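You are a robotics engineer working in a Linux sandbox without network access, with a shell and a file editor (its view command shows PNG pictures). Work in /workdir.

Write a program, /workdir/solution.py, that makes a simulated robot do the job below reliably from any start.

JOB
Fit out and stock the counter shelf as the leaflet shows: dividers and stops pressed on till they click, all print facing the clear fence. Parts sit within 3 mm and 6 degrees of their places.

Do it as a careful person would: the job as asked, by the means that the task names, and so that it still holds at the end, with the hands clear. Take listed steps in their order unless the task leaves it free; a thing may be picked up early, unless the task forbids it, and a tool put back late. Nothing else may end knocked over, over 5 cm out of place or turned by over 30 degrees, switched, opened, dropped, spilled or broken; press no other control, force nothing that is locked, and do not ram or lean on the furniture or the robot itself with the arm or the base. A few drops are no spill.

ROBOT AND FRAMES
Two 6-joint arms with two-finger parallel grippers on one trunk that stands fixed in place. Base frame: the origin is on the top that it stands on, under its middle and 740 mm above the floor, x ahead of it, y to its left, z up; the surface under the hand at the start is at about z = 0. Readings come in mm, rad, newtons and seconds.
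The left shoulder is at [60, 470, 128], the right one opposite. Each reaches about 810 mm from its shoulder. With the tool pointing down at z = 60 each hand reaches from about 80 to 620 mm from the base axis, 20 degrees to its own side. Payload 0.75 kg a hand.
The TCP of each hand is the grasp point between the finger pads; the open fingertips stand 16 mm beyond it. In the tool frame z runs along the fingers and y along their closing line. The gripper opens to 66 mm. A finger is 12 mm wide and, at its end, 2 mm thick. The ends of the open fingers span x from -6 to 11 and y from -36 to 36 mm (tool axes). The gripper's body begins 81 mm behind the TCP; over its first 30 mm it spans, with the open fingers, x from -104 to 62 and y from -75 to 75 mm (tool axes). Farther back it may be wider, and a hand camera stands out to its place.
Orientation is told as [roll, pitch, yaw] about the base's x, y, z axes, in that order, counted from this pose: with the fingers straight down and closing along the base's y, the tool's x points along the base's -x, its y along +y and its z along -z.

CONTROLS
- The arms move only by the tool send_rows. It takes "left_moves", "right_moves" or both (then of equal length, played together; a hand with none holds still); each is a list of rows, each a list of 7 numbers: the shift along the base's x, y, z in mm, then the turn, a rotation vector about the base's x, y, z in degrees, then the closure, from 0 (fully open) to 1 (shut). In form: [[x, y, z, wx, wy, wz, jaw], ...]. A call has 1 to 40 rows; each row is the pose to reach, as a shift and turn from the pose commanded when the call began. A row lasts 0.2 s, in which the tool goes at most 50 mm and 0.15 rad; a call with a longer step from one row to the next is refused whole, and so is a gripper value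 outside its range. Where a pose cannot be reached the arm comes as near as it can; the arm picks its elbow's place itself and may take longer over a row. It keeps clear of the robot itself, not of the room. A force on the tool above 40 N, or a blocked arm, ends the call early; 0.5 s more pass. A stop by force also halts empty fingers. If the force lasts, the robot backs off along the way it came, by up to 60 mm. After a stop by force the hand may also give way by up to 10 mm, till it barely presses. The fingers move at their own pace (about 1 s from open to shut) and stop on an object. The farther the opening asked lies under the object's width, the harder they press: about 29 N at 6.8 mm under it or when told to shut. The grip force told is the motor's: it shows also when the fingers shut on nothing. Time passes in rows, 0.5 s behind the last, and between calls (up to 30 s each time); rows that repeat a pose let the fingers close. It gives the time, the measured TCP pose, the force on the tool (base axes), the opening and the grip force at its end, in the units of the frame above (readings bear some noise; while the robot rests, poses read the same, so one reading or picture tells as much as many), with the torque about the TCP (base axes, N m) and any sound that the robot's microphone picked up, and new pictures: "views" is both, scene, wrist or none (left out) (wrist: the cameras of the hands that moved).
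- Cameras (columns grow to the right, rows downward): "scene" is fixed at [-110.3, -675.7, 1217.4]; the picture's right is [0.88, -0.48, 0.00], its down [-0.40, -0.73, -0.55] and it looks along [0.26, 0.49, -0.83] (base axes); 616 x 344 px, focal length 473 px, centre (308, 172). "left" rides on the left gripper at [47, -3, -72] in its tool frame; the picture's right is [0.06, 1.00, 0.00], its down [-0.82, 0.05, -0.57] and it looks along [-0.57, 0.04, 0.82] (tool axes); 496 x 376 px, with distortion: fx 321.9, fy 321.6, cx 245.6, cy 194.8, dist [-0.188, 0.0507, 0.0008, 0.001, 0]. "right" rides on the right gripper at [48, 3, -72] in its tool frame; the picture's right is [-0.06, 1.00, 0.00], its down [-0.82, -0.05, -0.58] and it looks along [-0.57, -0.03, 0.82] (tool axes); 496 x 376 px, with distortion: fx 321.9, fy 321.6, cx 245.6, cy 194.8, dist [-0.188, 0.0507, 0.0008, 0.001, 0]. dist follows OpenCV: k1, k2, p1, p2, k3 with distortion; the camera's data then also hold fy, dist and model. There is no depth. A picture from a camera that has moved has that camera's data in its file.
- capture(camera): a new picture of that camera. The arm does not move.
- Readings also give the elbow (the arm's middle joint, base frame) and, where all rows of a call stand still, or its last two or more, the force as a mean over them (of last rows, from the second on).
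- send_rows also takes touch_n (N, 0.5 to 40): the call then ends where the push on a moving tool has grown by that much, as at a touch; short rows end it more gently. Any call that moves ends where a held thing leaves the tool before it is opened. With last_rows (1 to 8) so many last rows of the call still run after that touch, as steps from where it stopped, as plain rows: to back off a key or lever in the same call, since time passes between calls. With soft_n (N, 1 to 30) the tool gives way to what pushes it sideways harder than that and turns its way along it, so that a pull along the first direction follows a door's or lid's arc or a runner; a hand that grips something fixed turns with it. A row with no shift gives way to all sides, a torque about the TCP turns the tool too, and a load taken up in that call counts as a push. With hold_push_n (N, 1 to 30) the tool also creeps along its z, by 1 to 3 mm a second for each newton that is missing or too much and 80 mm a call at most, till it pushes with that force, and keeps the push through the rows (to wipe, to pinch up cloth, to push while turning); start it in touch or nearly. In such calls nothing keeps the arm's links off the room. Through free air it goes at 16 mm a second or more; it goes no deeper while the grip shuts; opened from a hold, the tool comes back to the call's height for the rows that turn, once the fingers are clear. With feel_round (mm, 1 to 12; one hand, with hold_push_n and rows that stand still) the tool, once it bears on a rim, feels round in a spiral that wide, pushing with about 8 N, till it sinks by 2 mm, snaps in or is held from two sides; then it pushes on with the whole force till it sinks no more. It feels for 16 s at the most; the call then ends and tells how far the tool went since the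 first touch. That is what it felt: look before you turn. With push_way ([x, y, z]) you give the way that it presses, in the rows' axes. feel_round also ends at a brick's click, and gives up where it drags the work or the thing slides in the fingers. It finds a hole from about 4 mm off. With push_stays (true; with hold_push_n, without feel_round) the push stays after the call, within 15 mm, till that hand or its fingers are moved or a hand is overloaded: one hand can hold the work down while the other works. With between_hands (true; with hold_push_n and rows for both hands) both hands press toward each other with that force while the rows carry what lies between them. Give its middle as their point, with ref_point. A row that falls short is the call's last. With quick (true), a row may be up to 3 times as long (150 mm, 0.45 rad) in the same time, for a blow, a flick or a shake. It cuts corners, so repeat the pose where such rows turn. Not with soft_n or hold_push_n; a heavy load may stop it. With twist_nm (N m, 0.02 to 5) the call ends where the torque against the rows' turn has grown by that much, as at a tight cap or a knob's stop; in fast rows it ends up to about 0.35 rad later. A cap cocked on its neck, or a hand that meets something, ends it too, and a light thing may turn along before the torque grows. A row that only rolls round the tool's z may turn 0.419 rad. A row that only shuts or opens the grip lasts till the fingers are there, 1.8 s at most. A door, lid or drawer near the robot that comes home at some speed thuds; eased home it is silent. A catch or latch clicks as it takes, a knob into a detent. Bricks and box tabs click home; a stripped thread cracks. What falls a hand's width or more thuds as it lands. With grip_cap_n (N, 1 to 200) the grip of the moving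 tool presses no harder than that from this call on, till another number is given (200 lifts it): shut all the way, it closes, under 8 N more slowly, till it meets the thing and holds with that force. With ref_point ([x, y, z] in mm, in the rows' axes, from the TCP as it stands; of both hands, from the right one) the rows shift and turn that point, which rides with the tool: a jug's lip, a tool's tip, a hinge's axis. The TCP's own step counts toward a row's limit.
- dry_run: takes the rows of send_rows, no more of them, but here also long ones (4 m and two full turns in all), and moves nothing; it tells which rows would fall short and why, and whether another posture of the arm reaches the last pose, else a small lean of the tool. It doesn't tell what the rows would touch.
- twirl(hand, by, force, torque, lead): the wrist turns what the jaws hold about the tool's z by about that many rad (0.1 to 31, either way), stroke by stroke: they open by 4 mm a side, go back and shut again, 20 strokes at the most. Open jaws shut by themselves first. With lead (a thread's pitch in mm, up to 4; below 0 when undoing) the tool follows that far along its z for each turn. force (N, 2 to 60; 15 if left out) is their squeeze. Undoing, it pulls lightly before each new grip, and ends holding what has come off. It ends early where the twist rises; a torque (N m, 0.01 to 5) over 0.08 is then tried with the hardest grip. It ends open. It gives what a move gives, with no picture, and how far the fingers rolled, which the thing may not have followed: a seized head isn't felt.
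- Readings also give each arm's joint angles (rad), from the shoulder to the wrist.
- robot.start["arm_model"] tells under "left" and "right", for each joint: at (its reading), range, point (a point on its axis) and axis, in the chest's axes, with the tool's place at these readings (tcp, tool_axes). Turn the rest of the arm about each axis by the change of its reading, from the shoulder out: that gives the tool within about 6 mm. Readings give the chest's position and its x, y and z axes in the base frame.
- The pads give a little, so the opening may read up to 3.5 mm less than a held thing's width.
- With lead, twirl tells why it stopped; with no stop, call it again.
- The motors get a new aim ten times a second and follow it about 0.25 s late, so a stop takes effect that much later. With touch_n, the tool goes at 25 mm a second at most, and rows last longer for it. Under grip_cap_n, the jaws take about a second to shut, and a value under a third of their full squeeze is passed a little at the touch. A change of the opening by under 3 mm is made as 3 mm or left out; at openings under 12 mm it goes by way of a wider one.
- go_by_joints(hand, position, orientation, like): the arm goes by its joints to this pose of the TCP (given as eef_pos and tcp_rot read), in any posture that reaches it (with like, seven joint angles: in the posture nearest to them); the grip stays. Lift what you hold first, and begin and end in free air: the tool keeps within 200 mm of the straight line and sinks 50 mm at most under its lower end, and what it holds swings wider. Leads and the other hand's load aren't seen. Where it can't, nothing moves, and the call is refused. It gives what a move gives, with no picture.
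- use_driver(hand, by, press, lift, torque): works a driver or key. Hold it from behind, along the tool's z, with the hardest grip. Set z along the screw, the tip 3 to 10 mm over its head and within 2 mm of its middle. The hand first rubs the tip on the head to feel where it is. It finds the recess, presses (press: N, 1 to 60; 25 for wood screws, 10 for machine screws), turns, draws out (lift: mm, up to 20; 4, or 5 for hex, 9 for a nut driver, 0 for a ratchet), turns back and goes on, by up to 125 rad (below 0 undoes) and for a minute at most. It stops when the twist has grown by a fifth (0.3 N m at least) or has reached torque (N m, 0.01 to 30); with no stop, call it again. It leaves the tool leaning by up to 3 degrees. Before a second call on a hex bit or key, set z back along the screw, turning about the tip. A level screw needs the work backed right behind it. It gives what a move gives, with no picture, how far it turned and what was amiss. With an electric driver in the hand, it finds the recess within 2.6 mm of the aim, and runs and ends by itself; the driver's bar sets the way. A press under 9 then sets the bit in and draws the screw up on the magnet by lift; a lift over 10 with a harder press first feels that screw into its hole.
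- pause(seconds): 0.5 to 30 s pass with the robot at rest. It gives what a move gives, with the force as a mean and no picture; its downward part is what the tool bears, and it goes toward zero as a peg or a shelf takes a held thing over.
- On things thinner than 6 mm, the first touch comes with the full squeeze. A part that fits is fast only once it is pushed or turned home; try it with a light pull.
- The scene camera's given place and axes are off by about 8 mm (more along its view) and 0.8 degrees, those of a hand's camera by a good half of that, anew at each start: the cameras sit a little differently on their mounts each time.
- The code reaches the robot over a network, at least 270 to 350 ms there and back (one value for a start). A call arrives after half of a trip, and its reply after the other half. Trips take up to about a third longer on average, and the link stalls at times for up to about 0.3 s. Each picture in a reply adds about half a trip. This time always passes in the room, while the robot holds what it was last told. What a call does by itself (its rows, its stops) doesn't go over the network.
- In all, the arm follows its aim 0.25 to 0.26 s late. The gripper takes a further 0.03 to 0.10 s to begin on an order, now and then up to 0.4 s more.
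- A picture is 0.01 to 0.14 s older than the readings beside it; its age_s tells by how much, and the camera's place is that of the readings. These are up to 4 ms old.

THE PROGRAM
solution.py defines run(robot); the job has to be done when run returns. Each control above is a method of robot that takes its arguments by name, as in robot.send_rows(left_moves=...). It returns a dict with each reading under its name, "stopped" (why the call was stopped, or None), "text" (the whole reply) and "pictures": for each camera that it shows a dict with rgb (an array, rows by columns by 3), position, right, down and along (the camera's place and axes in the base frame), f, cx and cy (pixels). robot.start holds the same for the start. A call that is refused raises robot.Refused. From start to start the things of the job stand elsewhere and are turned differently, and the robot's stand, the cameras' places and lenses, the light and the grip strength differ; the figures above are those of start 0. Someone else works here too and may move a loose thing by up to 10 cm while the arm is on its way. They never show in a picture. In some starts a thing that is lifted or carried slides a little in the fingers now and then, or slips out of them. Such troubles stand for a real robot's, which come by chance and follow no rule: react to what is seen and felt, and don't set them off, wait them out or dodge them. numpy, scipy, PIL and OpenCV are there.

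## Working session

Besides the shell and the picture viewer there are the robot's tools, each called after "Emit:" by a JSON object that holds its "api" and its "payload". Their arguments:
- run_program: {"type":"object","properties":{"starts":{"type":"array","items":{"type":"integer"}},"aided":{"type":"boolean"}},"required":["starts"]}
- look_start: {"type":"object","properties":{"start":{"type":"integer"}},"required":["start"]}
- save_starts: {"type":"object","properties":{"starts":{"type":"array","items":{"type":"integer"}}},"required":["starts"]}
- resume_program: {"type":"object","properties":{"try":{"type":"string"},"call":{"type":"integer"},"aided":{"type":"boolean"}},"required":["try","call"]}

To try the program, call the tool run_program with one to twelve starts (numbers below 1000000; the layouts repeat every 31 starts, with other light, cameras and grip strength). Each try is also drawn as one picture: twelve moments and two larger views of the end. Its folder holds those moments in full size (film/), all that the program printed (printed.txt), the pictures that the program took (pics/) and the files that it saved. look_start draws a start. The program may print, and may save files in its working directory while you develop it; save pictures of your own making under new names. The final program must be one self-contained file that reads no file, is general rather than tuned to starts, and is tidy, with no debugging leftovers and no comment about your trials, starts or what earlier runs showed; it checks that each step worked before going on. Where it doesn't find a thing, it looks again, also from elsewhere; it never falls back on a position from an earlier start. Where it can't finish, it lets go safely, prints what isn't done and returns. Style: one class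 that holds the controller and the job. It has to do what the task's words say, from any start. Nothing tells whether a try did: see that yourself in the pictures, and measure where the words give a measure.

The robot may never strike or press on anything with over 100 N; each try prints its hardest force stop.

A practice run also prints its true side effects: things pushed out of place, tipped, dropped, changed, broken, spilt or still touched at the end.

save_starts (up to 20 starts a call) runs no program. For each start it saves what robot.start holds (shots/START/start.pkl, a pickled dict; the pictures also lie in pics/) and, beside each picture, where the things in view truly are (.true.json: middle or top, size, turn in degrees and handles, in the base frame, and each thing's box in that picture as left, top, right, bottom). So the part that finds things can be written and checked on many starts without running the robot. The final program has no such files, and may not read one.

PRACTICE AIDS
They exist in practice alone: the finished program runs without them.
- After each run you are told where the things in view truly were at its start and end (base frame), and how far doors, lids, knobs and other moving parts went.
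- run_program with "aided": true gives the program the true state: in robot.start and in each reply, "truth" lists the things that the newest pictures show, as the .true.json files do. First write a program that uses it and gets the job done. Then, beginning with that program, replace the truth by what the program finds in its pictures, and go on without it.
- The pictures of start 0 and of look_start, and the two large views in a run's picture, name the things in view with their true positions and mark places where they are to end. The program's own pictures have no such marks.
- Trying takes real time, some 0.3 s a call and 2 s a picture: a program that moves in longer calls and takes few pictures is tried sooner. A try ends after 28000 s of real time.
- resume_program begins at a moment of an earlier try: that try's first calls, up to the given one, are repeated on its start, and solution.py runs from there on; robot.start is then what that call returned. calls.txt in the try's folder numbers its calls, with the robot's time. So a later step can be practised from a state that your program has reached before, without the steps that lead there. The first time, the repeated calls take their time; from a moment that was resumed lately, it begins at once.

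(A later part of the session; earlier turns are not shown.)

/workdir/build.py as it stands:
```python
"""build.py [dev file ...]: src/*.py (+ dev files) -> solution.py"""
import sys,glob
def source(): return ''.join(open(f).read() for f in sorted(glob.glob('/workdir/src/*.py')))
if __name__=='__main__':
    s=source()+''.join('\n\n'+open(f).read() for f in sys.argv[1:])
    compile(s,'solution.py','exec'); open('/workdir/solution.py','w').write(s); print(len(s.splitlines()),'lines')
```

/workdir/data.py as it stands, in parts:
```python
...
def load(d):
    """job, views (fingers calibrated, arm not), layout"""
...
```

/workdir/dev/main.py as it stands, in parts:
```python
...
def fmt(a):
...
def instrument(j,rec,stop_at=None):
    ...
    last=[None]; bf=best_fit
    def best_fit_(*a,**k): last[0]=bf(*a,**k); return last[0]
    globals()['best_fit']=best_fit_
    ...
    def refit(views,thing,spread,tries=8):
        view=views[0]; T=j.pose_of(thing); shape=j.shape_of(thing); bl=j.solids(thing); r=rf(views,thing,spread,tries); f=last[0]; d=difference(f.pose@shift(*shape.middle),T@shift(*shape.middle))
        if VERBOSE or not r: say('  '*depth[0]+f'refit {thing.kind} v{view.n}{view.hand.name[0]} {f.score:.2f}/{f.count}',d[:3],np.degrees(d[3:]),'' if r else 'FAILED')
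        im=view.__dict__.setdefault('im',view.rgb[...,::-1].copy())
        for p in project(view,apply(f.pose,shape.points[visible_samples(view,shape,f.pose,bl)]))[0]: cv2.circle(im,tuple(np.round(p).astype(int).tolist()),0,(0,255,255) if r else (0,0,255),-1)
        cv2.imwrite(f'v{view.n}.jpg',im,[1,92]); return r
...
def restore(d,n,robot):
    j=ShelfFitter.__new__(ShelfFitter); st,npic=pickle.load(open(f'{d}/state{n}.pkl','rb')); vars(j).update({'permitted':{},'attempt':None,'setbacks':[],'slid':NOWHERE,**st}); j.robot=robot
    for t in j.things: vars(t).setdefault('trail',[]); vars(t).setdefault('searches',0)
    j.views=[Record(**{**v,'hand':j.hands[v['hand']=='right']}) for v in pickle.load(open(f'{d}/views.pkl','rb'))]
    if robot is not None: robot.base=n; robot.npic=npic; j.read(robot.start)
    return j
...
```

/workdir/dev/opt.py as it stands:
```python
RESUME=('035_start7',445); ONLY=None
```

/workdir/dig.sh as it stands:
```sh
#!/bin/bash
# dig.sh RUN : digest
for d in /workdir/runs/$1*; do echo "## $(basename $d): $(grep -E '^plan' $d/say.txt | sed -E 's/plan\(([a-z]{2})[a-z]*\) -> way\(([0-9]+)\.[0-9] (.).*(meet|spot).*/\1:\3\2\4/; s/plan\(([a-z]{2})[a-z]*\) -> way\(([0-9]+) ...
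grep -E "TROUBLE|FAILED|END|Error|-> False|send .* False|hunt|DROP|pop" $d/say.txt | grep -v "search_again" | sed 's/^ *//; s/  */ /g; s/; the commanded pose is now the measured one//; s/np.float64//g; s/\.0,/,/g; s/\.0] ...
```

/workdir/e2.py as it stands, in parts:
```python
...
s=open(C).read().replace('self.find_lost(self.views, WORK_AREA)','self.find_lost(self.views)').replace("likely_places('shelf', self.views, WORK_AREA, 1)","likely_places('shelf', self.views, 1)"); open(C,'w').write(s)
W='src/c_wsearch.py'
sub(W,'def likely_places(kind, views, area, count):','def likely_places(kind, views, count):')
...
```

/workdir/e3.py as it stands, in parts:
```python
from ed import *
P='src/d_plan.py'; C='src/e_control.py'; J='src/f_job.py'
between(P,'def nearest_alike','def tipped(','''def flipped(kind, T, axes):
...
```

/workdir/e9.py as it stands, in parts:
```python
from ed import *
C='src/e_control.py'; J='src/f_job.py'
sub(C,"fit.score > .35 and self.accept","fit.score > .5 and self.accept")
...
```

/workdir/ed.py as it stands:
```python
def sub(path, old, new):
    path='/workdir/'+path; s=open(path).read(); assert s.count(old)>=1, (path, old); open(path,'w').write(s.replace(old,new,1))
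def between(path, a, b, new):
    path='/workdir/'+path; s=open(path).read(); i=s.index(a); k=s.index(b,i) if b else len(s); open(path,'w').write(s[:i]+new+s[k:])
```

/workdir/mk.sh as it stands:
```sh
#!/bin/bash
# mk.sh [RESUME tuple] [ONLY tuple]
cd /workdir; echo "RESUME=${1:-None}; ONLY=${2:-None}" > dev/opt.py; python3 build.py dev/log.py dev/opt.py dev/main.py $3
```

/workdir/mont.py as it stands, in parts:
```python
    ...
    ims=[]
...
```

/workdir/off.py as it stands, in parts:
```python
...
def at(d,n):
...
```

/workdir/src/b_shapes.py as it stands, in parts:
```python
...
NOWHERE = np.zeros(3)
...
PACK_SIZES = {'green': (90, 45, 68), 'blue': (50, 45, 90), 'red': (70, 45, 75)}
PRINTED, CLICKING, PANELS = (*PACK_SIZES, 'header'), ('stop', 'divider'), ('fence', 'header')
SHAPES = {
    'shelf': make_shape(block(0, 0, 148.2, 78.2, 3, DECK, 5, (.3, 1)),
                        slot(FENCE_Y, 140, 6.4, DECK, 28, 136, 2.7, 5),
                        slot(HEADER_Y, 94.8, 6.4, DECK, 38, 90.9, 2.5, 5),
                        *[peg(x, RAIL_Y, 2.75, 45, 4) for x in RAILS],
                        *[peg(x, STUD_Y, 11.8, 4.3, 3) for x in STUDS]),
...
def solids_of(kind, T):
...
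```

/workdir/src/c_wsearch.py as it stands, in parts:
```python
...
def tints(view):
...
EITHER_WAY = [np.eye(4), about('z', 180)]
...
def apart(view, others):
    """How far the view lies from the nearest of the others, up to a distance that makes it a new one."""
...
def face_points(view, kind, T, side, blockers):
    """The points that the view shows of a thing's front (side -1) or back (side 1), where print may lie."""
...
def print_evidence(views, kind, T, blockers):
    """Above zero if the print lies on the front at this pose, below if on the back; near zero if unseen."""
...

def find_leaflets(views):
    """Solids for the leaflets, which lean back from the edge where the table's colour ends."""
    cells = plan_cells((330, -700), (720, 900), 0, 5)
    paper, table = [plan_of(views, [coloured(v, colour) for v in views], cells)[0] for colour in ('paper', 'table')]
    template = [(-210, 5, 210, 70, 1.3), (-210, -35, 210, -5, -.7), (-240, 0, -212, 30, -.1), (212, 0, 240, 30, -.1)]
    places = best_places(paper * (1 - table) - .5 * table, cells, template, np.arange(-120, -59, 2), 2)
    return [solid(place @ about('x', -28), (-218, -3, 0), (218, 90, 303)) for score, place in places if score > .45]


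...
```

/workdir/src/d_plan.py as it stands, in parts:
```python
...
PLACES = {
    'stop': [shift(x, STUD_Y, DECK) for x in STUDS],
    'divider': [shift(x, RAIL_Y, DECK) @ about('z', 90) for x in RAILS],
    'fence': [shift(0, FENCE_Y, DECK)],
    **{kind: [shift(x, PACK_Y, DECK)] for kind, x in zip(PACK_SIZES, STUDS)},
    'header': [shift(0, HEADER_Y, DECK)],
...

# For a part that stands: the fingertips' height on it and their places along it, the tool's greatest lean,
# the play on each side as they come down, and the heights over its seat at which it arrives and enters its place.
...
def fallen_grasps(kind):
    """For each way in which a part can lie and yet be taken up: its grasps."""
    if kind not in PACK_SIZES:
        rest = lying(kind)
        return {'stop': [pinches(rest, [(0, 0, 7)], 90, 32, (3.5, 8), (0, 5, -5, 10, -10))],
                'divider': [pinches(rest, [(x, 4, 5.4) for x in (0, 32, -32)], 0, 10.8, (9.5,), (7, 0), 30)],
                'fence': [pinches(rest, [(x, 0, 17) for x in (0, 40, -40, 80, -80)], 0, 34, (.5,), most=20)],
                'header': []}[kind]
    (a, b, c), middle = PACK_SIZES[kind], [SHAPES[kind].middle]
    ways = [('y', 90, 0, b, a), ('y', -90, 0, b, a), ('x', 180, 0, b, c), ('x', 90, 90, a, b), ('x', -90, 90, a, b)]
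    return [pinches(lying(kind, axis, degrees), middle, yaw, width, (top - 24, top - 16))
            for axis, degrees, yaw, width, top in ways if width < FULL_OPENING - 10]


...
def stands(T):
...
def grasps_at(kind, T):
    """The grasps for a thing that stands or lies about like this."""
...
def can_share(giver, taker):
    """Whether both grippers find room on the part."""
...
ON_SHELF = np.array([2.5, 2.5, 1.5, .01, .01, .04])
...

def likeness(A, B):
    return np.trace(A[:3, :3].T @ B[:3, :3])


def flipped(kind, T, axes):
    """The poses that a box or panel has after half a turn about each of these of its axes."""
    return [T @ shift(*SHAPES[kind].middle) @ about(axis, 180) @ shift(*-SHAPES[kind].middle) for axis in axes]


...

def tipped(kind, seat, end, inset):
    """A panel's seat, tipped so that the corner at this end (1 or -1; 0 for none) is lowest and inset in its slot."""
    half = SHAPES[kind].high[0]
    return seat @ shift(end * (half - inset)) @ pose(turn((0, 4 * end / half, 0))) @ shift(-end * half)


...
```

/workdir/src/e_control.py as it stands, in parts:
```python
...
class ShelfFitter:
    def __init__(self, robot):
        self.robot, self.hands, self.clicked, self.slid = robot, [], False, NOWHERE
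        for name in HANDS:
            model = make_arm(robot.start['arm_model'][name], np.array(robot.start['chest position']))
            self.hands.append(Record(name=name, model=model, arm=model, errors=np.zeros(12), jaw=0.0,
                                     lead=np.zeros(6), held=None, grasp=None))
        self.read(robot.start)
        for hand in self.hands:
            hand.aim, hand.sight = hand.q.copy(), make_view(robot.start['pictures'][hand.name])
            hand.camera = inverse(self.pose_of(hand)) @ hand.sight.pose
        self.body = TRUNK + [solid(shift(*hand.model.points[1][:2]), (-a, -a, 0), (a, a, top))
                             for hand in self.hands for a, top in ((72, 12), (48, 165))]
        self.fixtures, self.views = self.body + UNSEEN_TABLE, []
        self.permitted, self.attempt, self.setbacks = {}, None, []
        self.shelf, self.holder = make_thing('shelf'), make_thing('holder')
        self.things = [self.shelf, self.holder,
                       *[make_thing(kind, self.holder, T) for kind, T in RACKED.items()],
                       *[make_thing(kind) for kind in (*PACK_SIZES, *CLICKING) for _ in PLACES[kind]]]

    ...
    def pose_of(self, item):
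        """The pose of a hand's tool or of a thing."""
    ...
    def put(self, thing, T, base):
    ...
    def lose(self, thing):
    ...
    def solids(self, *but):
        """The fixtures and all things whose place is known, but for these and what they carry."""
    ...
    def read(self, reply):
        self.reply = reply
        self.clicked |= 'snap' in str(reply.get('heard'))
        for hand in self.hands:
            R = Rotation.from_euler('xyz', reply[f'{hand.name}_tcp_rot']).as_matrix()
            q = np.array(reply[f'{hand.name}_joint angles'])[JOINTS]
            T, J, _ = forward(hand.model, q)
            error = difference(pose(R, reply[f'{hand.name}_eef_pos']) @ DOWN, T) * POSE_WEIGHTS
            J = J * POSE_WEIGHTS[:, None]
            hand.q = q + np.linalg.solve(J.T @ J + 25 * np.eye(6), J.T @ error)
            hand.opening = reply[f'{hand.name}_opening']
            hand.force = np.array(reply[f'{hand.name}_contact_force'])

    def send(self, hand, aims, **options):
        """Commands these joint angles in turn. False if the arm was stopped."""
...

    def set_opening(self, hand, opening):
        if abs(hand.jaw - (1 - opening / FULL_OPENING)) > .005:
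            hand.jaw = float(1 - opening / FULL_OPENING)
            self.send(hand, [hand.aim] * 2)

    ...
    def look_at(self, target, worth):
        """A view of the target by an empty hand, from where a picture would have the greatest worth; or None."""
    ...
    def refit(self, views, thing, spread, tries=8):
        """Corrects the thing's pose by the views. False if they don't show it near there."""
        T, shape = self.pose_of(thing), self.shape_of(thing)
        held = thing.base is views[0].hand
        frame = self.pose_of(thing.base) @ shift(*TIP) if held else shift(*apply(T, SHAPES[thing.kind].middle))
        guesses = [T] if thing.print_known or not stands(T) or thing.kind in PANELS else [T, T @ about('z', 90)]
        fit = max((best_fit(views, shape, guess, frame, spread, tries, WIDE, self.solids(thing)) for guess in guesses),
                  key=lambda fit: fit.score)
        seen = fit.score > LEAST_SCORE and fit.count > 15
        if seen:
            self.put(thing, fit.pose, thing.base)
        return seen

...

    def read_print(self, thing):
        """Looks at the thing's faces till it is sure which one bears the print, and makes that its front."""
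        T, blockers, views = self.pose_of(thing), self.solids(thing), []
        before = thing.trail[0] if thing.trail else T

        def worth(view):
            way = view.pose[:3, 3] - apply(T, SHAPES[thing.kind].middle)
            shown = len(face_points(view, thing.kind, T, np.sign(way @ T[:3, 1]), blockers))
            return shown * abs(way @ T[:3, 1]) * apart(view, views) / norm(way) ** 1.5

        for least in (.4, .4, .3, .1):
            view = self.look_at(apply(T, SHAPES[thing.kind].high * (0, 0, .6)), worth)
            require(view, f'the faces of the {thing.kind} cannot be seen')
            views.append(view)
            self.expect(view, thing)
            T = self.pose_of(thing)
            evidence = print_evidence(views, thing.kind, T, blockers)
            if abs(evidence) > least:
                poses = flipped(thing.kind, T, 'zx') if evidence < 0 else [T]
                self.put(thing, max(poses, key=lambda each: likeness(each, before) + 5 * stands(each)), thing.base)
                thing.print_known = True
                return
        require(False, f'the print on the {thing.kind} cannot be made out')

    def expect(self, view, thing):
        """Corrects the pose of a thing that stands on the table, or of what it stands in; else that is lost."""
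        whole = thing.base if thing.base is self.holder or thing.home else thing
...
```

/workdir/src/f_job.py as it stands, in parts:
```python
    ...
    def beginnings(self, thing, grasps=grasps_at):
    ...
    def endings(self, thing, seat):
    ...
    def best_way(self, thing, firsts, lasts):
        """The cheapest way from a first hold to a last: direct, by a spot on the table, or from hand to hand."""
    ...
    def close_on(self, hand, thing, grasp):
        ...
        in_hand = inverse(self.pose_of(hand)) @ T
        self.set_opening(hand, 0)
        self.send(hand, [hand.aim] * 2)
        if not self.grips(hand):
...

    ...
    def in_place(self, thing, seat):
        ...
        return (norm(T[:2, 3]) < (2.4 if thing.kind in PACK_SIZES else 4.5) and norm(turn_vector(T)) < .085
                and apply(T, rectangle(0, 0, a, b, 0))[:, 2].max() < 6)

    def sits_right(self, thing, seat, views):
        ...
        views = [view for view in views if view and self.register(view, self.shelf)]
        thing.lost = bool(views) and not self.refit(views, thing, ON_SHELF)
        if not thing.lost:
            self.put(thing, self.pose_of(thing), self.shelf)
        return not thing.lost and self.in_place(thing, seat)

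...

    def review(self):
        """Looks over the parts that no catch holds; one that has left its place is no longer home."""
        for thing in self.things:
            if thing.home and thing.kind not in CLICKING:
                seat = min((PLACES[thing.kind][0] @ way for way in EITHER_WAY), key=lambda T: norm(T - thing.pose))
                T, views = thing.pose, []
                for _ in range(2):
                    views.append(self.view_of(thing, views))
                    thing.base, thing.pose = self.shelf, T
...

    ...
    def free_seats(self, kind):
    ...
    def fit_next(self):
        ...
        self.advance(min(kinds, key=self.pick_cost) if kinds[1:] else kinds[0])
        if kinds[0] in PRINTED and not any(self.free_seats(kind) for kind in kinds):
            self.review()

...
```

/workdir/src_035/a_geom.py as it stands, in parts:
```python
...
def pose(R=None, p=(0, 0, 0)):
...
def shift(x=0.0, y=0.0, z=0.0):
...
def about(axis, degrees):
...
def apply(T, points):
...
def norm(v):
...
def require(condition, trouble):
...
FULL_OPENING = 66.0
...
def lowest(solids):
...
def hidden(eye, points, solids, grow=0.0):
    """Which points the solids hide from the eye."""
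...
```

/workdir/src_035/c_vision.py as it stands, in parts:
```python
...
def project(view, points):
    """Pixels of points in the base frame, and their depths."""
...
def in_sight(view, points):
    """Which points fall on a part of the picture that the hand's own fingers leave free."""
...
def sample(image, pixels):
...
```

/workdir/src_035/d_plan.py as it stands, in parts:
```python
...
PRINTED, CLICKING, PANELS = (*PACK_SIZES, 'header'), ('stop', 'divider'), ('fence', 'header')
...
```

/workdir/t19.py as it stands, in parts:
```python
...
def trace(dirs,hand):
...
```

View /workdir/v/a.png

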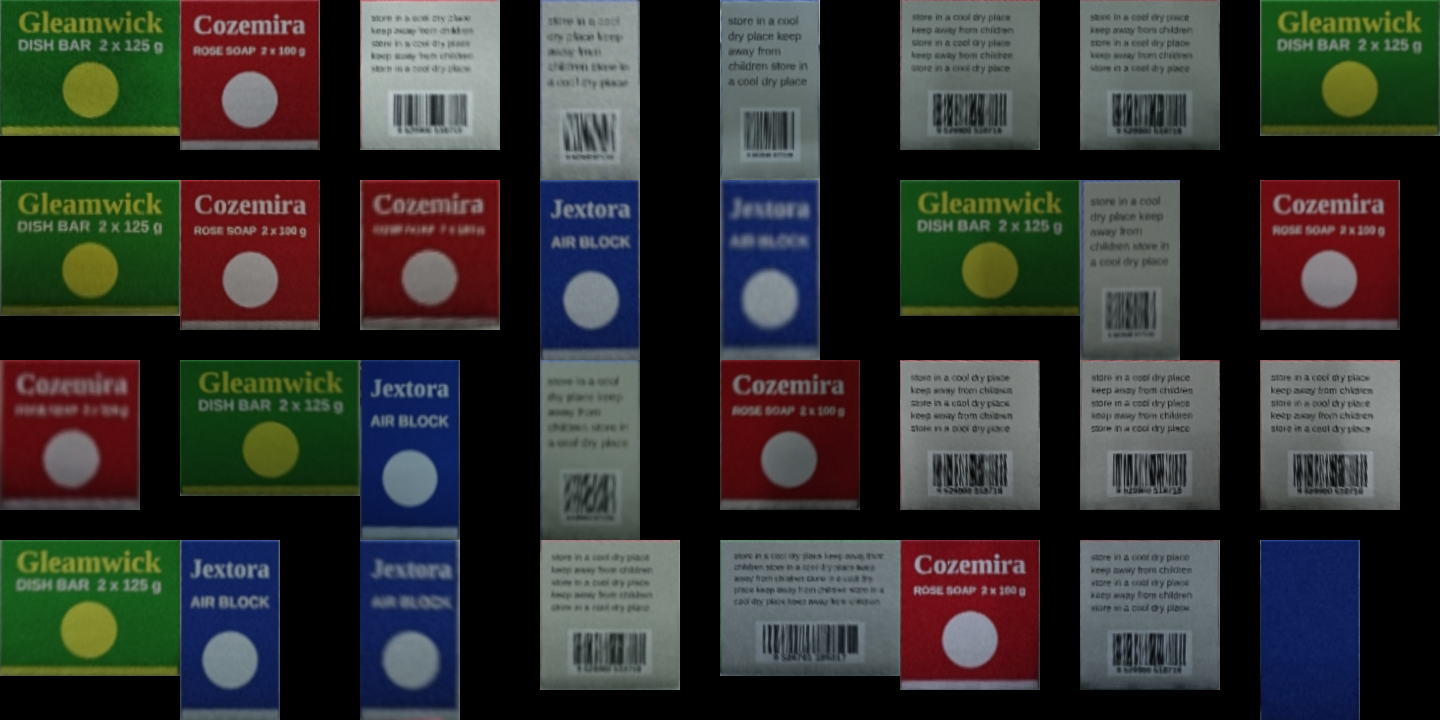

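```bash
cd /workdir; python3 - <<'E'
from ed import *
sub('src/c_wsearch.py','''def find_leaflets(views):''','''def upright_evidence(views, kind, T, blockers):
    """Above zero if a pack is the right way up at this pose: both its faces bear their boldest mark low down."""
    a, b, top = SHAPES[kind].high
    evidence = [0.0]
    for view in views:
        eye = view.pose[:3, 3]
        side = np.sign((eye - T[:3, 3]) @ T[:3, 1])
        points = apply(T, list(itertools.product([3 - a, *np.linspace(-9, 9, 13), a - 3], [side * b],
                                                 np.add.outer([.3 * top, .7 * top], np.linspace(-5, 5, 8)).ravel())))
        if (in_sight(view, points) & ~hidden(eye, points, blockers + view.others)).all():
            light = sample(tints(view), project(view, points)[0])[:, 2].reshape(-1, 2, 8).mean(2)
            low, high = np.abs(light[1:-1].mean(0) - light[[0, -1]].mean(0))
            evidence.append(low - high)
    return max(evidence, key=abs)


def find_leaflets(views):''')
E
cat > z2.py <<'E'
exec(open('off.py').read())
for kind,T,v,bl in pickle.load(open('faces.pkl','rb')):
    print(kind,f'{print_evidence([v],kind,T,bl):.2f} {upright_evidence([v],kind,T,bl):.2f} {upright_evidence([v],kind,flipped(kind,T,"y")[0],bl):.2f}',end=' | ')
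E
python3 z2.py
```

```text
green -0.50 0.35 -0.35 | red 0.37 0.86 -0.86 | red 0.50 0.35 -0.35 | blue 0.50 0.26 -0.26 | blue 0.50 0.31 -0.31 | red -0.50 0.31 -0.31 | red -0.50 0.31 -0.31 | green 0.50 0.37 -0.37 | green 0.50 0.41 -0.41 | red 0.37 0.84 -0.84 | red 0.40 0.84 -0.84 | blue -0.28 0.84 -0.84 | blue -0.32 0.83 -0.83 | green 0.50 0.32 -0.32 | blue -0.50 0.25 -0.25 | red 0.38 0.96 -0.96 | red 0.40 0.84 -0.84 | green 0.50 0.36 -0.36 | blue -0.30 0.85 -0.85 | blue -0.50 0.27 -0.27 | red 0.38 0.80 -0.80 | red 0.50 0.38 -0.38 | red -0.50 0.26 -0.26 | red -0.50 0.32 -0.32 | green -0.50 0.38 -0.38 | blue 0.28 0.85 -0.85 | blue 0.30 0.82 -0.82 | red -0.50 0.26 -0.26 | green -0.50 0.17 -0.17 | red -0.37 0.98 -0.98 | red -0.50 0.22 -0.22 | blue -0.50 0.01 -0.01 | 
```

```bash
cd /workdir; python3 - <<'E'
from ed import *
between('src/e_control.py','''    def read_print(self, thing):''','''    def expect(self''','''    def read_print(self, thing):
        """Looks at the thing's faces till it is sure of its front and its top, and turns its pose to suit."""
        kind, T, blockers, views = thing.kind, self.pose_of(thing), self.solids(thing), []

        def worth(view):
            way = view.pose[:3, 3] - apply(T, SHAPES[kind].middle)
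            shown = len(face_points(view, kind, T, np.sign(way @ T[:3, 1]), blockers))
            return shown * abs(way @ T[:3, 1]) * apart(view, views) / norm(way) ** 1.5

        for least_front, least_upright in ((.4, .1), (.4, .1), (.3, .05), (.1, 0)):
            views.append(self.look_at(apply(T, SHAPES[kind].high * (0, 0, .6)), worth))
            require(views[-1], f'the faces of the {kind} cannot be seen')
            self.expect(views[-1], thing)
            T = self.pose_of(thing)
            front = print_evidence(views, kind, T, blockers)
            upright = upright_evidence(views, kind, T, blockers) if kind in PACK_SIZES else 1
            if abs(front) > least_front and abs(upright) >= least_upright:
                self.put(thing, spun(kind, spun(kind, T, 'z', 180 * (front < 0)), 'y', 180 * (upright < -.05)), thing.base)
                thing.print_known = True
                return
        raise RuntimeError(f'the print on the {kind} cannot be made out')

''')
between('src/d_plan.py','def flipped(','def tipped(','''def spun(kind, T, axis, degrees):
    """A box's pose after a turn about one of its own axes, with its bottom as high as before."""
    after = T @ shift(*SHAPES[kind].middle) @ about(axis, degrees) @ shift(*-SHAPES[kind].middle)
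    return shift(z=lowest(solids_of(kind, T)) - lowest(solids_of(kind, after))) @ after


def nearest_alike(kind, T, before):
    """Of the poses at which a thing looks as at T, the one that can be grasped and is turned least from before."""
    poses = [T, *[spun(kind, T, axis, 180) for axis in 'xyz' if kind in (*PACK_SIZES, *PANELS)]]
    return max(poses, key=lambda each: np.trace(each[:3, :3].T @ before[:3, :3])
               + 5 * (kind in PLACES and bool(grasps_at(kind, each))))


def look_alikes(kind, T):
    """The poses, a quarter turn from T, at which a pack has nearly the same outline."""
    sizes = PACK_SIZES.get(kind, ())
    return [spun(kind, T, axis, 90) for k, axis in enumerate('xyz') if sizes and abs(sizes[k - 1] - sizes[k - 2]) < 8]


''')
between('src/d_plan.py','def likeness(','def spun(','')
sub('src/e_control.py',"guesses = [T] if thing.print_known or not stands(T) or thing.kind in PANELS else [T, T @ about('z', 90)]","guesses = [T] if thing.print_known else [T, *look_alikes(thing.kind, T)]")
sub('src/d_plan.py','''# For a part that stands:''','''# The grip (N) for the packs: two hands together must not crush one.
GRIPS = {'green': 25, 'blue': 15, 'red': 25}

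# For a part that stands:''')
sub('src/e_control.py','''    def set_opening(self, hand, opening):
        if abs(hand.jaw - (1 - opening / FULL_OPENING)) > .005:
            hand.jaw = float(1 - opening / FULL_OPENING)
            self.send(hand, [hand.aim] * 2)''','''    def set_opening(self, hand, opening, **options):
        if abs(hand.jaw - (1 - opening / FULL_OPENING)) > .005:
            hand.jaw = float(1 - opening / FULL_OPENING)
            self.send(hand, [hand.aim] * 2, **options)''')
sub('src/f_job.py','''        self.set_opening(hand, 0)
''','''        self.set_opening(hand, 0, grip_cap_n=GRIPS.get(thing.kind, 200))
''')
sub('src/f_job.py','''        thing.lost = bool(views) and not self.refit(views, thing, ON_SHELF)
        if not thing.lost:
            self.put(thing, self.pose_of(thing), self.shelf)
        return not thing.lost and self.in_place(thing, seat)''','''        if views and not self.refit(views, thing, ON_SHELF):
            self.lose(thing)
            return False
        self.put(thing, self.pose_of(thing), self.shelf)
        thing.lost = False
        return self.in_place(thing, seat)''')
E
grep -n "flipped\|likeness" src/*.py dev/*.py; grep -h -B6 -A6 "pop" runs/0[23]*/say.txt | cut -c1-150 | head -60
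```

```text
src/c_wsearch.py:145:    for likeness, place in likely_places(kind, views, count):
src/c_wsearch.py:150:        fit.likeness = likeness
src/c_wsearch.py:153:    return sorted(fits, key=lambda fit: -fit.score * fit.likeness)
  push_home(left [89  1 18] view58) -> True
== stop #188
plan(stop) -> way(8.9 leftg(x0 c1.8) spot[195  12   1])
slide_shelf(left stop g(x0 c1.8) [195  12   1]) #188 t417 r266
  refit shelf v60l 0.55/699 [ 0.1  0.1 -0.5] [-0.1  0.3 -0.1] 
  refit shelf v61l 0.55/610 [-0.2 -0.3  0.2] [-0.  -0.1 -0.1] 
  send left True None pop [ 1.1 -4.3 -0.2]  #198
  refit shelf v62l 0.23/604 [ -9.9 -12.5  -0.6] [-1.1 -0.2 -1.2] FAILED
  TROUBLE the shelf is not where it was
recover() #202 t443 r278
  search_again(shelf False) #204 t447 r279
    refit shelf v66r 0.67/1182 [ 0.1  0.  -1.8] [ 0.1 -0.3 -0.1] 
== stop #215
--
    glide 1 [ 3.3  0.4 -1.4] yaw -0.26 F [ -1.1 -10.7  29.6]
  push_home(left [ 89 -33  18] view140) -> False
  glide 1 [15.7  0.4  3.8] yaw -0.09 F [  0.7 -11.2   8.2]
  refit shelf v143l 0.29/360 [-0.7 -0.8  0.2] [-0.3 -0.3 -0.4] FAILED
  TROUBLE the shelf is not where it was
recover() #661 t1292 r795
  send left True None pop [ 0.5 -2.2 -1.6]  #663
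  search_again(shelf False) #663 t1297 r797
    refit shelf v147r 0.65/1675 [-0.3 -0.5  0.9] [ 0.  -0.7 -0.1] 
== red #673
plan(red) -> way(0.0 leftg(x-0 c0.0) > leftg(x-0 c0.0))
insert(left [ 89 -33  18]) #675 t1330 r823
  refit shelf v148l 0.49/221 [ 0.5  0.5 -0.2] [-0.5  0.3  0.1] 
```

```bash
cd /workdir; python3 - <<'E'
from ed import *
sub('src/e_control.py',"self.robot, self.hands, self.clicked, self.slid = robot, [], False, NOWHERE","self.robot, self.hands, self.clicked, self.popped, self.slid = robot, [], False, False, NOWHERE")
sub('src/e_control.py',"""        self.clicked |= 'snap' in str(reply.get('heard'))
""","""        self.clicked |= 'snap' in str(reply.get('heard'))
        self.popped |= 'pop' in str(reply.get('heard'))
""")
between('src/f_job.py','    def review(self):','                T, views = thing.pose, []','''    def review(self):
        """Looks over the parts that no catch holds, or over all if a catch was heard to let go."""
        popped, self.popped = self.popped, False
        for thing in self.things:
            if thing.home and (popped or thing.kind not in CLICKING):
                seat = min((place @ way for place in PLACES[thing.kind] for way in EITHER_WAY),
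                           key=lambda T: norm(T - thing.pose))
''')
sub('src/f_job.py',"[:, 2].max() < 6)","[:, 2].max() < (2.5 if thing.kind in CLICKING else 6))")
sub('src/f_job.py',"if kinds[0] in PRINTED and not any(self.free_seats(kind) for kind in kinds):","if self.popped or (kinds[0] in PRINTED and not any(self.free_seats(kind) for kind in kinds)):")
sub('dev/main.py',"'slid':NOWHERE,","'slid':NOWHERE,'popped':False,")
E
sed -i "s/^TIPPED=.*/TIPPED=('red','blue'); SEED=3; DROP_FROM=2; DROP_TO=5/; s/^DROPS=.*/DROPS=dict(stop=0,divider=0,fence=0,green=0,blue=1,red=1,header=0)/" dev/drop.py; ./mk.sh "('035_start7',509)" "('green',)" dev/drop.py; head -3 runs/038_start7/calls.txt
```

```text
2410 lines
1 3.5 s send_rows
2 6.8 s send_rows
3 8.7 s send_rows
```

Emit:
{"api": "resume_program", "payload": {"try": "035_start7", "call": 509, "aided": true}}

```text
start 7: the program ran to its end; ended at 2069 s after 365 calls; force stops 0; side effects: none; picture: runs/039_start7/film.png
truly, at the start (base frame, mm): counter shelf middle [310.0, -100.0, 19.0], turned -90.0 degrees; front fence middle [465.0, -324.0, 25.0], turned -95.0 degrees; header board middle [513.0, -328.0, 76.0], turned -95.0 degrees; dish bar pack middle [375.0, -359.0, 34.0], turned -73.0 degrees; freshener pack middle [178.0, -310.0, 45.0], turned 70.0 degrees; rose soap pack middle [262.0, -442.0, 38.0], turned -105.0 degrees; lane divider middle [368.0, 105.0, 28.0], turned -95.0 degrees; lane divider middle [227.0, 128.0, 28.0], turned -94.0 degrees; lane divider middle [415.0, 224.0, 28.0], turned -123.0 degrees; lane divider middle [152.0, 237.0, 28.0], turned -62.0 degrees; back stop middle [251.0, 352.0, 6.0], turned 130.0 degrees; back stop middle [500.0, 107.0, 6.0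], turned -54.0 degrees; back stop middle [468.0, -32.0, 6.0], turned -163.0 degrees; panel holder middle [489.0, -326.0, 13.0], turned -95.0 degrees; counter shelf leaflet middle [659.0, -39.0, 133.0], turned -90.0 degrees; figure three tile middle [395.0, 393.0, 35.0], turned -90.0 degrees
truly, at the end (base frame, mm): counter shelf middle [310.0, -100.0, 19.0], turned -90.0 degrees; front fence middle [246.0, -100.0, 35.0], turned -90.0 degrees; header board middle [513.0, -326.0, 76.0], turned -95.0 degrees; dish bar pack middle [276.0, -22.0, 52.0], turned -90.0 degrees; freshener pack middle [191.0, -200.0, 23.0], turned 5.0 degrees; rose soap pack middle [276.0, -189.0, 56.0], turned -90.0 degrees; lane divider middle [310.0, -233.0, 46.0], turned 90.0 degrees; lane divider middle [310.0, -144.0, 46.0], turned 90.0 degrees; lane divider middle [310.0, 33.0, 46.0], turned 90.0 degrees; lane divider middle [310.0, -76.0, 46.0], turned 90.0 degrees; back stop middle [311.0, -110.0, 39.0], turned -90.0 degrees; back stop middle [311.0, -188.0, 39.0], turned -90.0 degrees; back stop middle [311.0, -21.0, 39.0], turned -90.0 degrees; rupee tile middle [325.0, 513.0, 35.0], turned -90.0 degrees; figure five tile middle [325.0, 465.0, 35.0], turned -90.0 degrees; figure nine tile middle [395.0, 489.0, 35.0], turned -90.0 degrees
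Trouble: the right hand has not got through.
Trouble: the right hand has not got through.
Trouble: there is no way to bring the blue to its place.
Trouble: there is no way to bring the blue to its place.
Trouble: there is no way to bring the blue to its place.
Trouble: there is no way to bring the blue to its place.
Trouble: there is no way to bring the blue to its place.
Trouble: there is no way to bring the blue to its place.
Trouble: there is no way to bring the blue to its place.
Trouble: there is no way to bring the blue to its place.
Trouble: there is no way to bring the blue to its place.
Trouble: there is no way to bring the blue to its place.
Trouble: there is no way to bring the blue to its place.
Trouble: there is no way to bring the blue to its place.
Not done: 1 x blue, 1 x header.
```

```bash
cd /workdir; ./dig.sh 039 14 200; grep -A14 "== blue" runs/039_start7/say.txt | cut -c1-150 | sed -n 1,60p; python3 mont.py v/a.png 2 1 n runs/039_start7/v$(grep -A3 "read_print(blue" runs/039_start7/say.txt | grep -o "refit blue v[0-9]*" | sed -n 3p | grep -o "[0-9]*$").jpg
```

```text
## 039_start7: gr:r0 bl:r0 re:r0 re:r0 
DROP blue row 12 of 26 None 0.0 [([191, -200, 23], 5, 90)]
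send right False test drop None [-0.6 -1.4 0. ] #579
TROUBLE the right hand has not got through
hunt hunt120.pkl blue [ 194.2 -300.1 0. ] 10s [([193, -201, 24], 90, (0.7), 528), ([193, -201, 24], 89, (0.7), 527), ([193, -201, 24], 90, (0.7), 528)] TRUE [([191, -200, 23], 90)]
DROP red row 12 of 9 None 0.0 [([293, -312, 38], -80, 0)]
send right False test drop None [-2.6 -1.4 -0.7] #645
TROUBLE the right hand has not got through
register(view127 shelf) -> False 0.27/4
hunt hunt127.pkl red [ 282.2 -330.6 0. ] 14s [([298, -312, 38], 0, (0.67), 499), ([298, -312, 38], 0, (0.67), 499), ([298, -312, 38], 0, (0.67), 499)] TRUE [([293, -312, 38], 0)]
TROUBLE there is no way to bring the blue to its place
hunt hunt142.pkl blue [ 201.6 -229.3 0. ] 13s [([193, -200, 24], 89, (0.58), 481), ([194, -200, 24], 90, (0.57), 481), ([194, -200, 24], 90, (0.57), 481)] TRUE [([191, -200, 23], 90)]
TROUBLE there is no way to bring the blue to its place
hunt hunt148.pkl blue [ 193.5 -200.8 0. ] 13s [([193, -200, 24], 89, (0.71), 436), ([193, -200, 24], 90, (0.69), 436), ([193, -200, 24], 89, (0.72), 436)] TRUE [([191, -200, 23], 90)]
TROUBLE there is no way to bring the blue to its place
== blue #542
  read_print(blue) #542 t1054 r35
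    refit blue v116r 0.66/139 [14.2 -4.6  8.6] [ 0.4  0.2 90.1] 
    refit blue v117r 0.59/167 [ 0.7 -4.9  0.9] [ 0.4 -1.  85.9] 
plan(blue) -> way(0.0 rightg(x0 c0.0) > rightg(x0 c0.0))
pick_up(right blue g(x0 c0.0)) #570 t1076 r48
  refit blue v118r 0.89/137 [2.  2.4 3.6] [-0.4 -0.3  0.1] 
  refit blue v119r 0.90/137 [-0.2  0.1  0.3] [-0.1 -0.1 -0. ] 
insert(right [ 10 -33  18]) #578 t1100 r53
   DROP blue row 12 of 26 None 0.0 [([191.0, -200.0, 23.0], 5.0, 90)]
  send right False test drop None [-0.6 -1.4  0. ]  #579
  TROUBLE the right hand has not got through
recover() #579 t1108 r57
  search_again(blue) #579 t1108 r57
    register(view120 shelf) -> True 0.64/368
--
== blue #720
  read_print(blue) #720 t1314 r173
    refit blue v140r 0.72/119 [-2.5  2.2 -1.9] [-8.4 89.6 -0.4] 
    refit blue v141r 0.50/159 [ 2.1 -0.6  1.4] [-8.3 90.2 -1.6] 
  TROUBLE there is no way to bring the blue to its place
recover() #726 t1336 r189
  search_again(blue) #726 t1336 r189
    register(view142 shelf) -> True 0.67/151
    register(view143 shelf) -> True 0.56/1382
    register(view144 shelf) -> True 0.73/947
    hunt hunt142.pkl blue [ 201.6 -229.3    0. ] 13s [([193.0, -200.0, 24.0], 89, np.float64(0.58), 481), ([194.0, -200.0, 24.0], 90, np.float64(0.57)
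    refit blue v145r 0.49/186 [ 2.6 -5.6 -0.5] [-8.2 89.9 -2. ] 
  search_again() -> True
== blue #734
  read_print(blue) #734 t1382 r217
    refit blue v146r 0.63/116 [ 2.1 -1.6  4.1] [-8.3 89.4 -0.8] 
    refit blue v147r 0.54/139 [-0.2  2.4 14.5] [-9.1 89.8 -1. ] 
  TROUBLE there is no way to bring the blue to its place
recover() #738 t1393 r230
  search_again(blue) #738 t1393 r230
    register(view148 shelf) -> True 0.57/192
    register(view149 shelf) -> True 0.62/1473
    register(view150 shelf) -> True 0.73/875
    hunt hunt148.pkl blue [ 193.5 -200.8    0. ] 13s [([193.0, -200.0, 24.0], 89, np.float64(0.71), 436), ([193.0, -200.0, 24.0], 90, np.float64(0.69)
    refit blue v151r 0.48/186 [ 3.5 -7.2  0.5] [-8.4 90.5 -1.5] 
  search_again() -> True
== blue #747
  read_print(blue) #747 t1448 r260
    refit blue v152r 0.73/122 [-2.7  2.1 -2.2] [-8.6 89.5 -0.4] 
    refit blue v153r 0.50/160 [ 2.6 -0.3  1.8] [-8.4 90.3 -1.7] 
  TROUBLE there is no way to bring the blue to its place
recover() #751 t1458 r271
  search_again(blue) #751 t1458 r271
    register(view154 shelf) -> True 0.58/186
    register(view155 shelf) -> True 0.64/1471
    register(view156 shelf) -> True 0.73/887
    hunt hunt154.pkl blue [ 194. -200.    0.] 12s [([193.0, -200.0, 24.0], 89, np.float64(0.82), 481), ([193.0, -200.0, 24.0], 90, np.float64(0.79), 4
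    refit blue v157r 0.49/186 [ 3.1 -6.7 -0.2] [-8.2 90.2 -2. ] 
  search_again() -> True
== blue #759
  read_print(blue) #759 t1503 r296
    refit blue v158r 0.72/122 [-2.6  2.2 -2.9] [-8.6 89.4 -0.5] 
    refit blue v159r 0.48/139 [-0.6  0.8  9. ] [-9.4 89.7 -0.7] 
  TROUBLE there is no way to bring the blue to its place
```

```bash
cd /workdir; python3 - <<'E'
from ed import *
sub('dev/main.py',"r=rf(views,thing,spread,tries); f=last[0];","del allf[:]; r=rf(views,thing,spread,tries); f=max(allf,key=lambda f:f.score); alt=' alt'+str([round(float(x.score),2) for x in allf]) if allf[1:] else '';")
sub('dev/main.py',"'' if r else 'FAILED')","alt+('' if r else 'FAILED'))")
sub('dev/main.py',"def best_fit_(*a,**k): last[0]=bf(*a,**k); return last[0]","allf=[]\n    def best_fit_(*a,**k): last[0]=bf(*a,**k); allf.append(last[0]); return last[0]")
E
cat > z3.py <<'E'
exec(open('off.py').read())
import time
j=at('039_start7',734); th=[t for t in j.things if t.kind=='blue'][0]; T=j.pose_of(th); print(T.round(2)); th.print_known=True
for ax,dg in (('x',0),('x',180),('y',180),('z',180)):
    j.put(th,spun('blue',T,ax,dg),None); t0=time.time()
    firsts=j.beginnings(th); lasts=j.endings(th,PLACES['blue'][0])
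    pairs=[(f,l) for f in firsts for l in lasts if f.hand is not l.hand]
    print(ax,dg,len(grasps_at('blue',j.pose_of(th))),len(firsts),{f.hand.name for f in firsts},len(lasts),{f.hand.name for f in lasts},len(pairs),sum(can_share(*p) for p in pairs[:3000]),fmt(j.best_way(th,firsts,lasts)),time.time()-t0)
E
python3 z3.py
```

```text
[[   1.    -0.    -0.1  197.8]
 [   0.1   -0.     1.  -246.2]
 [  -0.    -1.    -0.    23.1]
 [   0.     0.     0.     1. ]]
x 0 68 0 set() 135 {'left', 'right'} 0 0 way(inf ) 0.7418725490570068
x 180 68 0 set() 135 {'left', 'right'} 0 0 way(inf ) 0.734865665435791
y 180 68 0 set() 135 {'left', 'right'} 0 0 way(inf ) 0.7422013282775879
z 180 68 0 set() 135 {'left', 'right'} 0 0 way(inf ) 0.7537925243377686
```

```bash
cd /workdir; python3 - <<'E'
from ed import *
sub('src/d_plan.py',"(top - 24, top - 16))","(top - 24, top - 16), (0, 8, -8))")
E
python3 z3.py; sed -i "s/^DROPS=.*/DROPS=dict(stop=0,divider=0,fence=0,green=0,blue=0,red=0,header=0)/" dev/drop.py; ./mk.sh "('039_start7',720)" "('green',)"
```

```text
[[   1.    -0.    -0.1  197.8]
 [   0.1   -0.     1.  -246.2]
 [  -0.    -1.    -0.    23.1]
 [   0.     0.     0.     1. ]]
x 0 204 43 {'right'} 135 {'right', 'left'} 1634 900 way(13.3 rightg(x0 c2.6) > leftg(x-8 c2.7) meet) 2.3905913829803467
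x 180 204 43 {'right'} 135 {'right', 'left'} 1634 875 way(13.3 rightg(x0 c2.6) > leftg(x-8 c2.7) meet) 2.5860579013824463
y 180 204 43 {'right'} 135 {'right', 'left'} 1634 814 way(13.3 rightg(x0 c2.6) > leftg(x-8 c2.7) meet) 2.905366897583008
z 180 204 43 {'right'} 135 {'right', 'left'} 1634 842 way(13.3 rightg(x0 c2.6) > leftg(x-8 c2.7) meet) 2.7081403732299805
2386 lines
```

Emit:
{"api": "resume_program", "payload": {"try": "039_start7", "call": 720, "aided": true}}

```text
start 7: the program ran to its end; ended at 1519 s after 104 calls; force stops 0; side effects: none; picture: runs/040_start7/film.png
truly, at the start (base frame, mm): counter shelf middle [310.0, -100.0, 19.0], turned -90.0 degrees; front fence middle [465.0, -324.0, 25.0], turned -95.0 degrees; header board middle [513.0, -328.0, 76.0], turned -95.0 degrees; dish bar pack middle [375.0, -359.0, 34.0], turned -73.0 degrees; freshener pack middle [178.0, -310.0, 45.0], turned 70.0 degrees; rose soap pack middle [262.0, -442.0, 38.0], turned -105.0 degrees; lane divider middle [368.0, 105.0, 28.0], turned -95.0 degrees; lane divider middle [227.0, 128.0, 28.0], turned -94.0 degrees; lane divider middle [415.0, 224.0, 28.0], turned -123.0 degrees; lane divider middle [152.0, 237.0, 28.0], turned -62.0 degrees; back stop middle [251.0, 352.0, 6.0], turned 130.0 degrees; back stop middle [500.0, 107.0, 6.0], turned -54.0 degrees; back stop middle [468.0, -32.0, 6.0], turned -163.0 degrees; panel holder middle [489.0, -326.0, 13.0], turned -95.0 degrees; counter shelf leaflet middle [659.0, -39.0, 133.0], turned -90.0 degrees; figure three tile middle [395.0, 393.0, 35.0], turned -90.0 degrees
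truly, at the end (base frame, mm): counter shelf middle [310.0, -100.0, 19.0], turned -90.0 degrees; front fence middle [246.0, -100.0, 35.0], turned -90.0 degrees; header board middle [513.0, -326.0, 76.0], turned -95.0 degrees; dish bar pack middle [276.0, -22.0, 52.0], turned -90.0 degrees; freshener pack middle [277.0, -110.0, 63.0], turned -90.0 degrees; rose soap pack middle [276.0, -189.0, 56.0], turned -90.0 degrees; lane divider middle [310.0, -233.0, 46.0], turned 90.0 degrees; lane divider middle [310.0, -144.0, 46.0], turned 90.0 degrees; lane divider middle [310.0, 33.0, 46.0], turned 90.0 degrees; lane divider middle [310.0, -76.0, 46.0], turned 90.0 degrees; back stop middle [311.0, -110.0, 39.0], turned -90.0 degrees; back stop middle [311.0, -21.0, 39.0], turned -90.0 degrees; rupee tile middle [325.0, 513.0, 35.0], turned -90.0 degrees; figure five tile middle [325.0, 465.0, 35.0], turned -90.0 degrees; figure seven tile middle [395.0, 537.0, 35.0], turned -90.0 degrees; figure nine tile middle [395.0, 489.0, 35.0], turned -90.0 degrees
Trouble: the blue does not sit right.
Not done: 1 x header.
```

```bash
cd /workdir; cut -c1-150 runs/040_start7/say.txt | grep -v "glide\|settle" | head -70
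```

```text
survey() #720 t1315 r0
== blue #720
  read_print(blue) #720 t1315 r0
    refit blue v140r 0.90/126 [0.  2.2 0.2] [-0.2 -0.1 -0.4]  alt[0.9, 0.72]
    refit blue v141r 0.92/159 [ 0.3 -1.5 -1.1] [0.4 0.1 0.4]  alt[0.92, 0.51]
plan(blue) -> way(13.3 rightg(x0 c2.6) > leftg(x-8 c2.7) meet)
pick_up(right blue g(x0 c2.6)) #738 t1335 r13
  refit blue v142r 0.88/126 [-1.1  2.3  2.9] [-0.7 -0.4 -0.2] 
  refit blue v143r 0.84/98 [-0.3  0.1 -0.2] [ 0.  -0.1  0.1] 
hand_over(right ?) #746 t1357 r18
  refit blue v144r 0.46/99 [ 1.1  0.6 -0.2] [0.2 0.7 0.2] 
  refit blue v145l 0.83/103 [0.9 2.3 1.5] [3.4 4.9 4.5] 
  refit blue v146l 0.88/105 [-0.7  0.3  0.2] [-0.4  0.8 -0.4] 
insert(left [ 10 -33  18]) #759 t1383 r31
  refit shelf v147l 0.79/229 [-0.6 -0.2 -1.2] [-0.4  0.5 -0.1] 
  refit blue v147l 0.93/97 [ 0.  -1.2  0.1] [-1.1 -0.2  0.1] 
  measure None [  8.8 -35.3 130.5] [-1.9  1.  -0.7] true [  9. -34. 130.] yaw -1 tilt 3
  refit shelf v149l 0.69/298 [-0.9  0.9  0.3] [-0.2 -0.1 -0.2] 
  register(view148 shelf) -> True 0.73/1589
  refit blue v149l 0.71/194 [-0.1  0.9  0.4] [ 0.3  0.3 -0.2] 
  measure view148 [  9.5 -31.4  85.9] [-0.4 -0.  -0.1] true [  9. -31.  86.] yaw 0 tilt 0
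  enter(left [ 10 -33  18] 0) -> True
  push_home(left [ 10 -33  18] view148) -> True
    register(view150 shelf) -> True 0.72/422
    register(view151 shelf) -> True 0.75/1590
    refit blue v150l 0.80/211 [-1.3  2.2  0.5] [0.3 0.1 0.1] 
  sits_right(blue [ 10 -33  18] ) -> False [-2.7 -2.5  0.5] true [  7. -35.  63.] yaw 0 tilt 0
  TROUBLE the blue does not sit right
recover() #786 t1428 r56
== blue #786
plan(blue) -> way(0.0 rightg(x0 c0.0) > rightg(x0 c0.0))
pick_up(right blue g(x0 c0.0)) #786 t1428 r57
  refit blue v152r 0.85/109 [ 0.5 -0.4 -0.5] [-0.7 -0.1  0.1] 
  refit blue v153r 0.80/120 [ 0.3 -0.2 -0.1] [ 0.1 -0.3  0. ] 
insert(right [ 10 -33  18]) #796 t1454 r64
  refit shelf v154r 0.72/415 [ 0.6 -0.6 -0.5] [ 0.1 -0.3 -0. ] 
  refit blue v154r 0.81/118 [ 0.3 -0.6 -0.3] [ 0.2 -0.6 -0.4] 
  measure None [  8.1 -31.7 133.2] [ 0.1  0.1 -0.3] true [  8. -32. 133.] yaw 0 tilt 0
  refit shelf v156r 0.73/458 [-0.5  0.2  0.8] [0.1 0.1 0.1] 
  register(view155 shelf) -> True 0.74/1086
  refit blue v156r 0.79/182 [ 0.1 -0.   0.1] [ 0.1 -0.1 -0.1] 
  measure view155 [ 13.3 -32.9  82.4] [-0.3 -0.1 -0.1] true [ 14. -33.  82.] yaw 0 tilt 0
  enter(right [ 10 -33  18] 0) -> True
  push_home(right [ 10 -33  18] view155) -> True
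    register(view157 shelf) -> True 0.73/1091
    register(view158 shelf) -> True 0.71/790
    refit blue v157l 0.85/223 [-0.3 -0.5  0.2] [-0.3  0.   0.3] 
  sits_right(blue [ 10 -33  18] ) -> True [-0.2 -0.3  0.2] true [ 10. -33.  63.] yaw 0 tilt 0
review() #813 t1481 r81
    register(view159 shelf) -> True 0.78/1141
    refit fence v159r 0.90/149 [-0.5  1.1  0.7] [ 0.  -0.1  0.2] 
  sits_right(fence [  0 -64  18] ) -> True [ 0.1 -0.2  0.5] true [  0. -64.  35.] yaw 0 tilt 0
    register(view160 shelf) -> True 0.69/796
    refit green v160r 0.83/136 [ 0.5 -0.   0.1] [-0.4 -0.2  0.6] 
  sits_right(green [-79 -33  18] ) -> True [ 0.7 -0.9  0.2] true [-78. -34.  52.] yaw 0 tilt 0
    register(view161 shelf) -> True 0.71/1206
    refit blue v161r 0.83/150 [-1.1  0.2 -0.8] [0.1 0.3 0.1] 
  sits_right(blue [ 10 -33  18] ) -> True [-0.6 -1.5 -0.6] true [ 10. -33.  63.] yaw 0 tilt 0
    register(view162 shelf) -> True 0.70/871
    refit red v162r 0.88/148 [-0.6 -0.  -1. ] [-0.2 -0.3 -0.3] 
  sits_right(red [ 89 -33  18] ) -> True [ 0.5 -1.5 -0.9] true [ 89. -34.  56.] yaw 0 tilt 0
put_down_loads() #823 t1510 r94
END {'header': 1} 105 162 1518.5
```

```bash
cd /workdir; ./mk.sh; rm -rf src_040; cp -r src src_040; df -h /workdir | tail -1; du -sh runs
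```

```text
2386 lines
/dev/vda        252G  8.6G   73G  11% /
7.1G	runs
```

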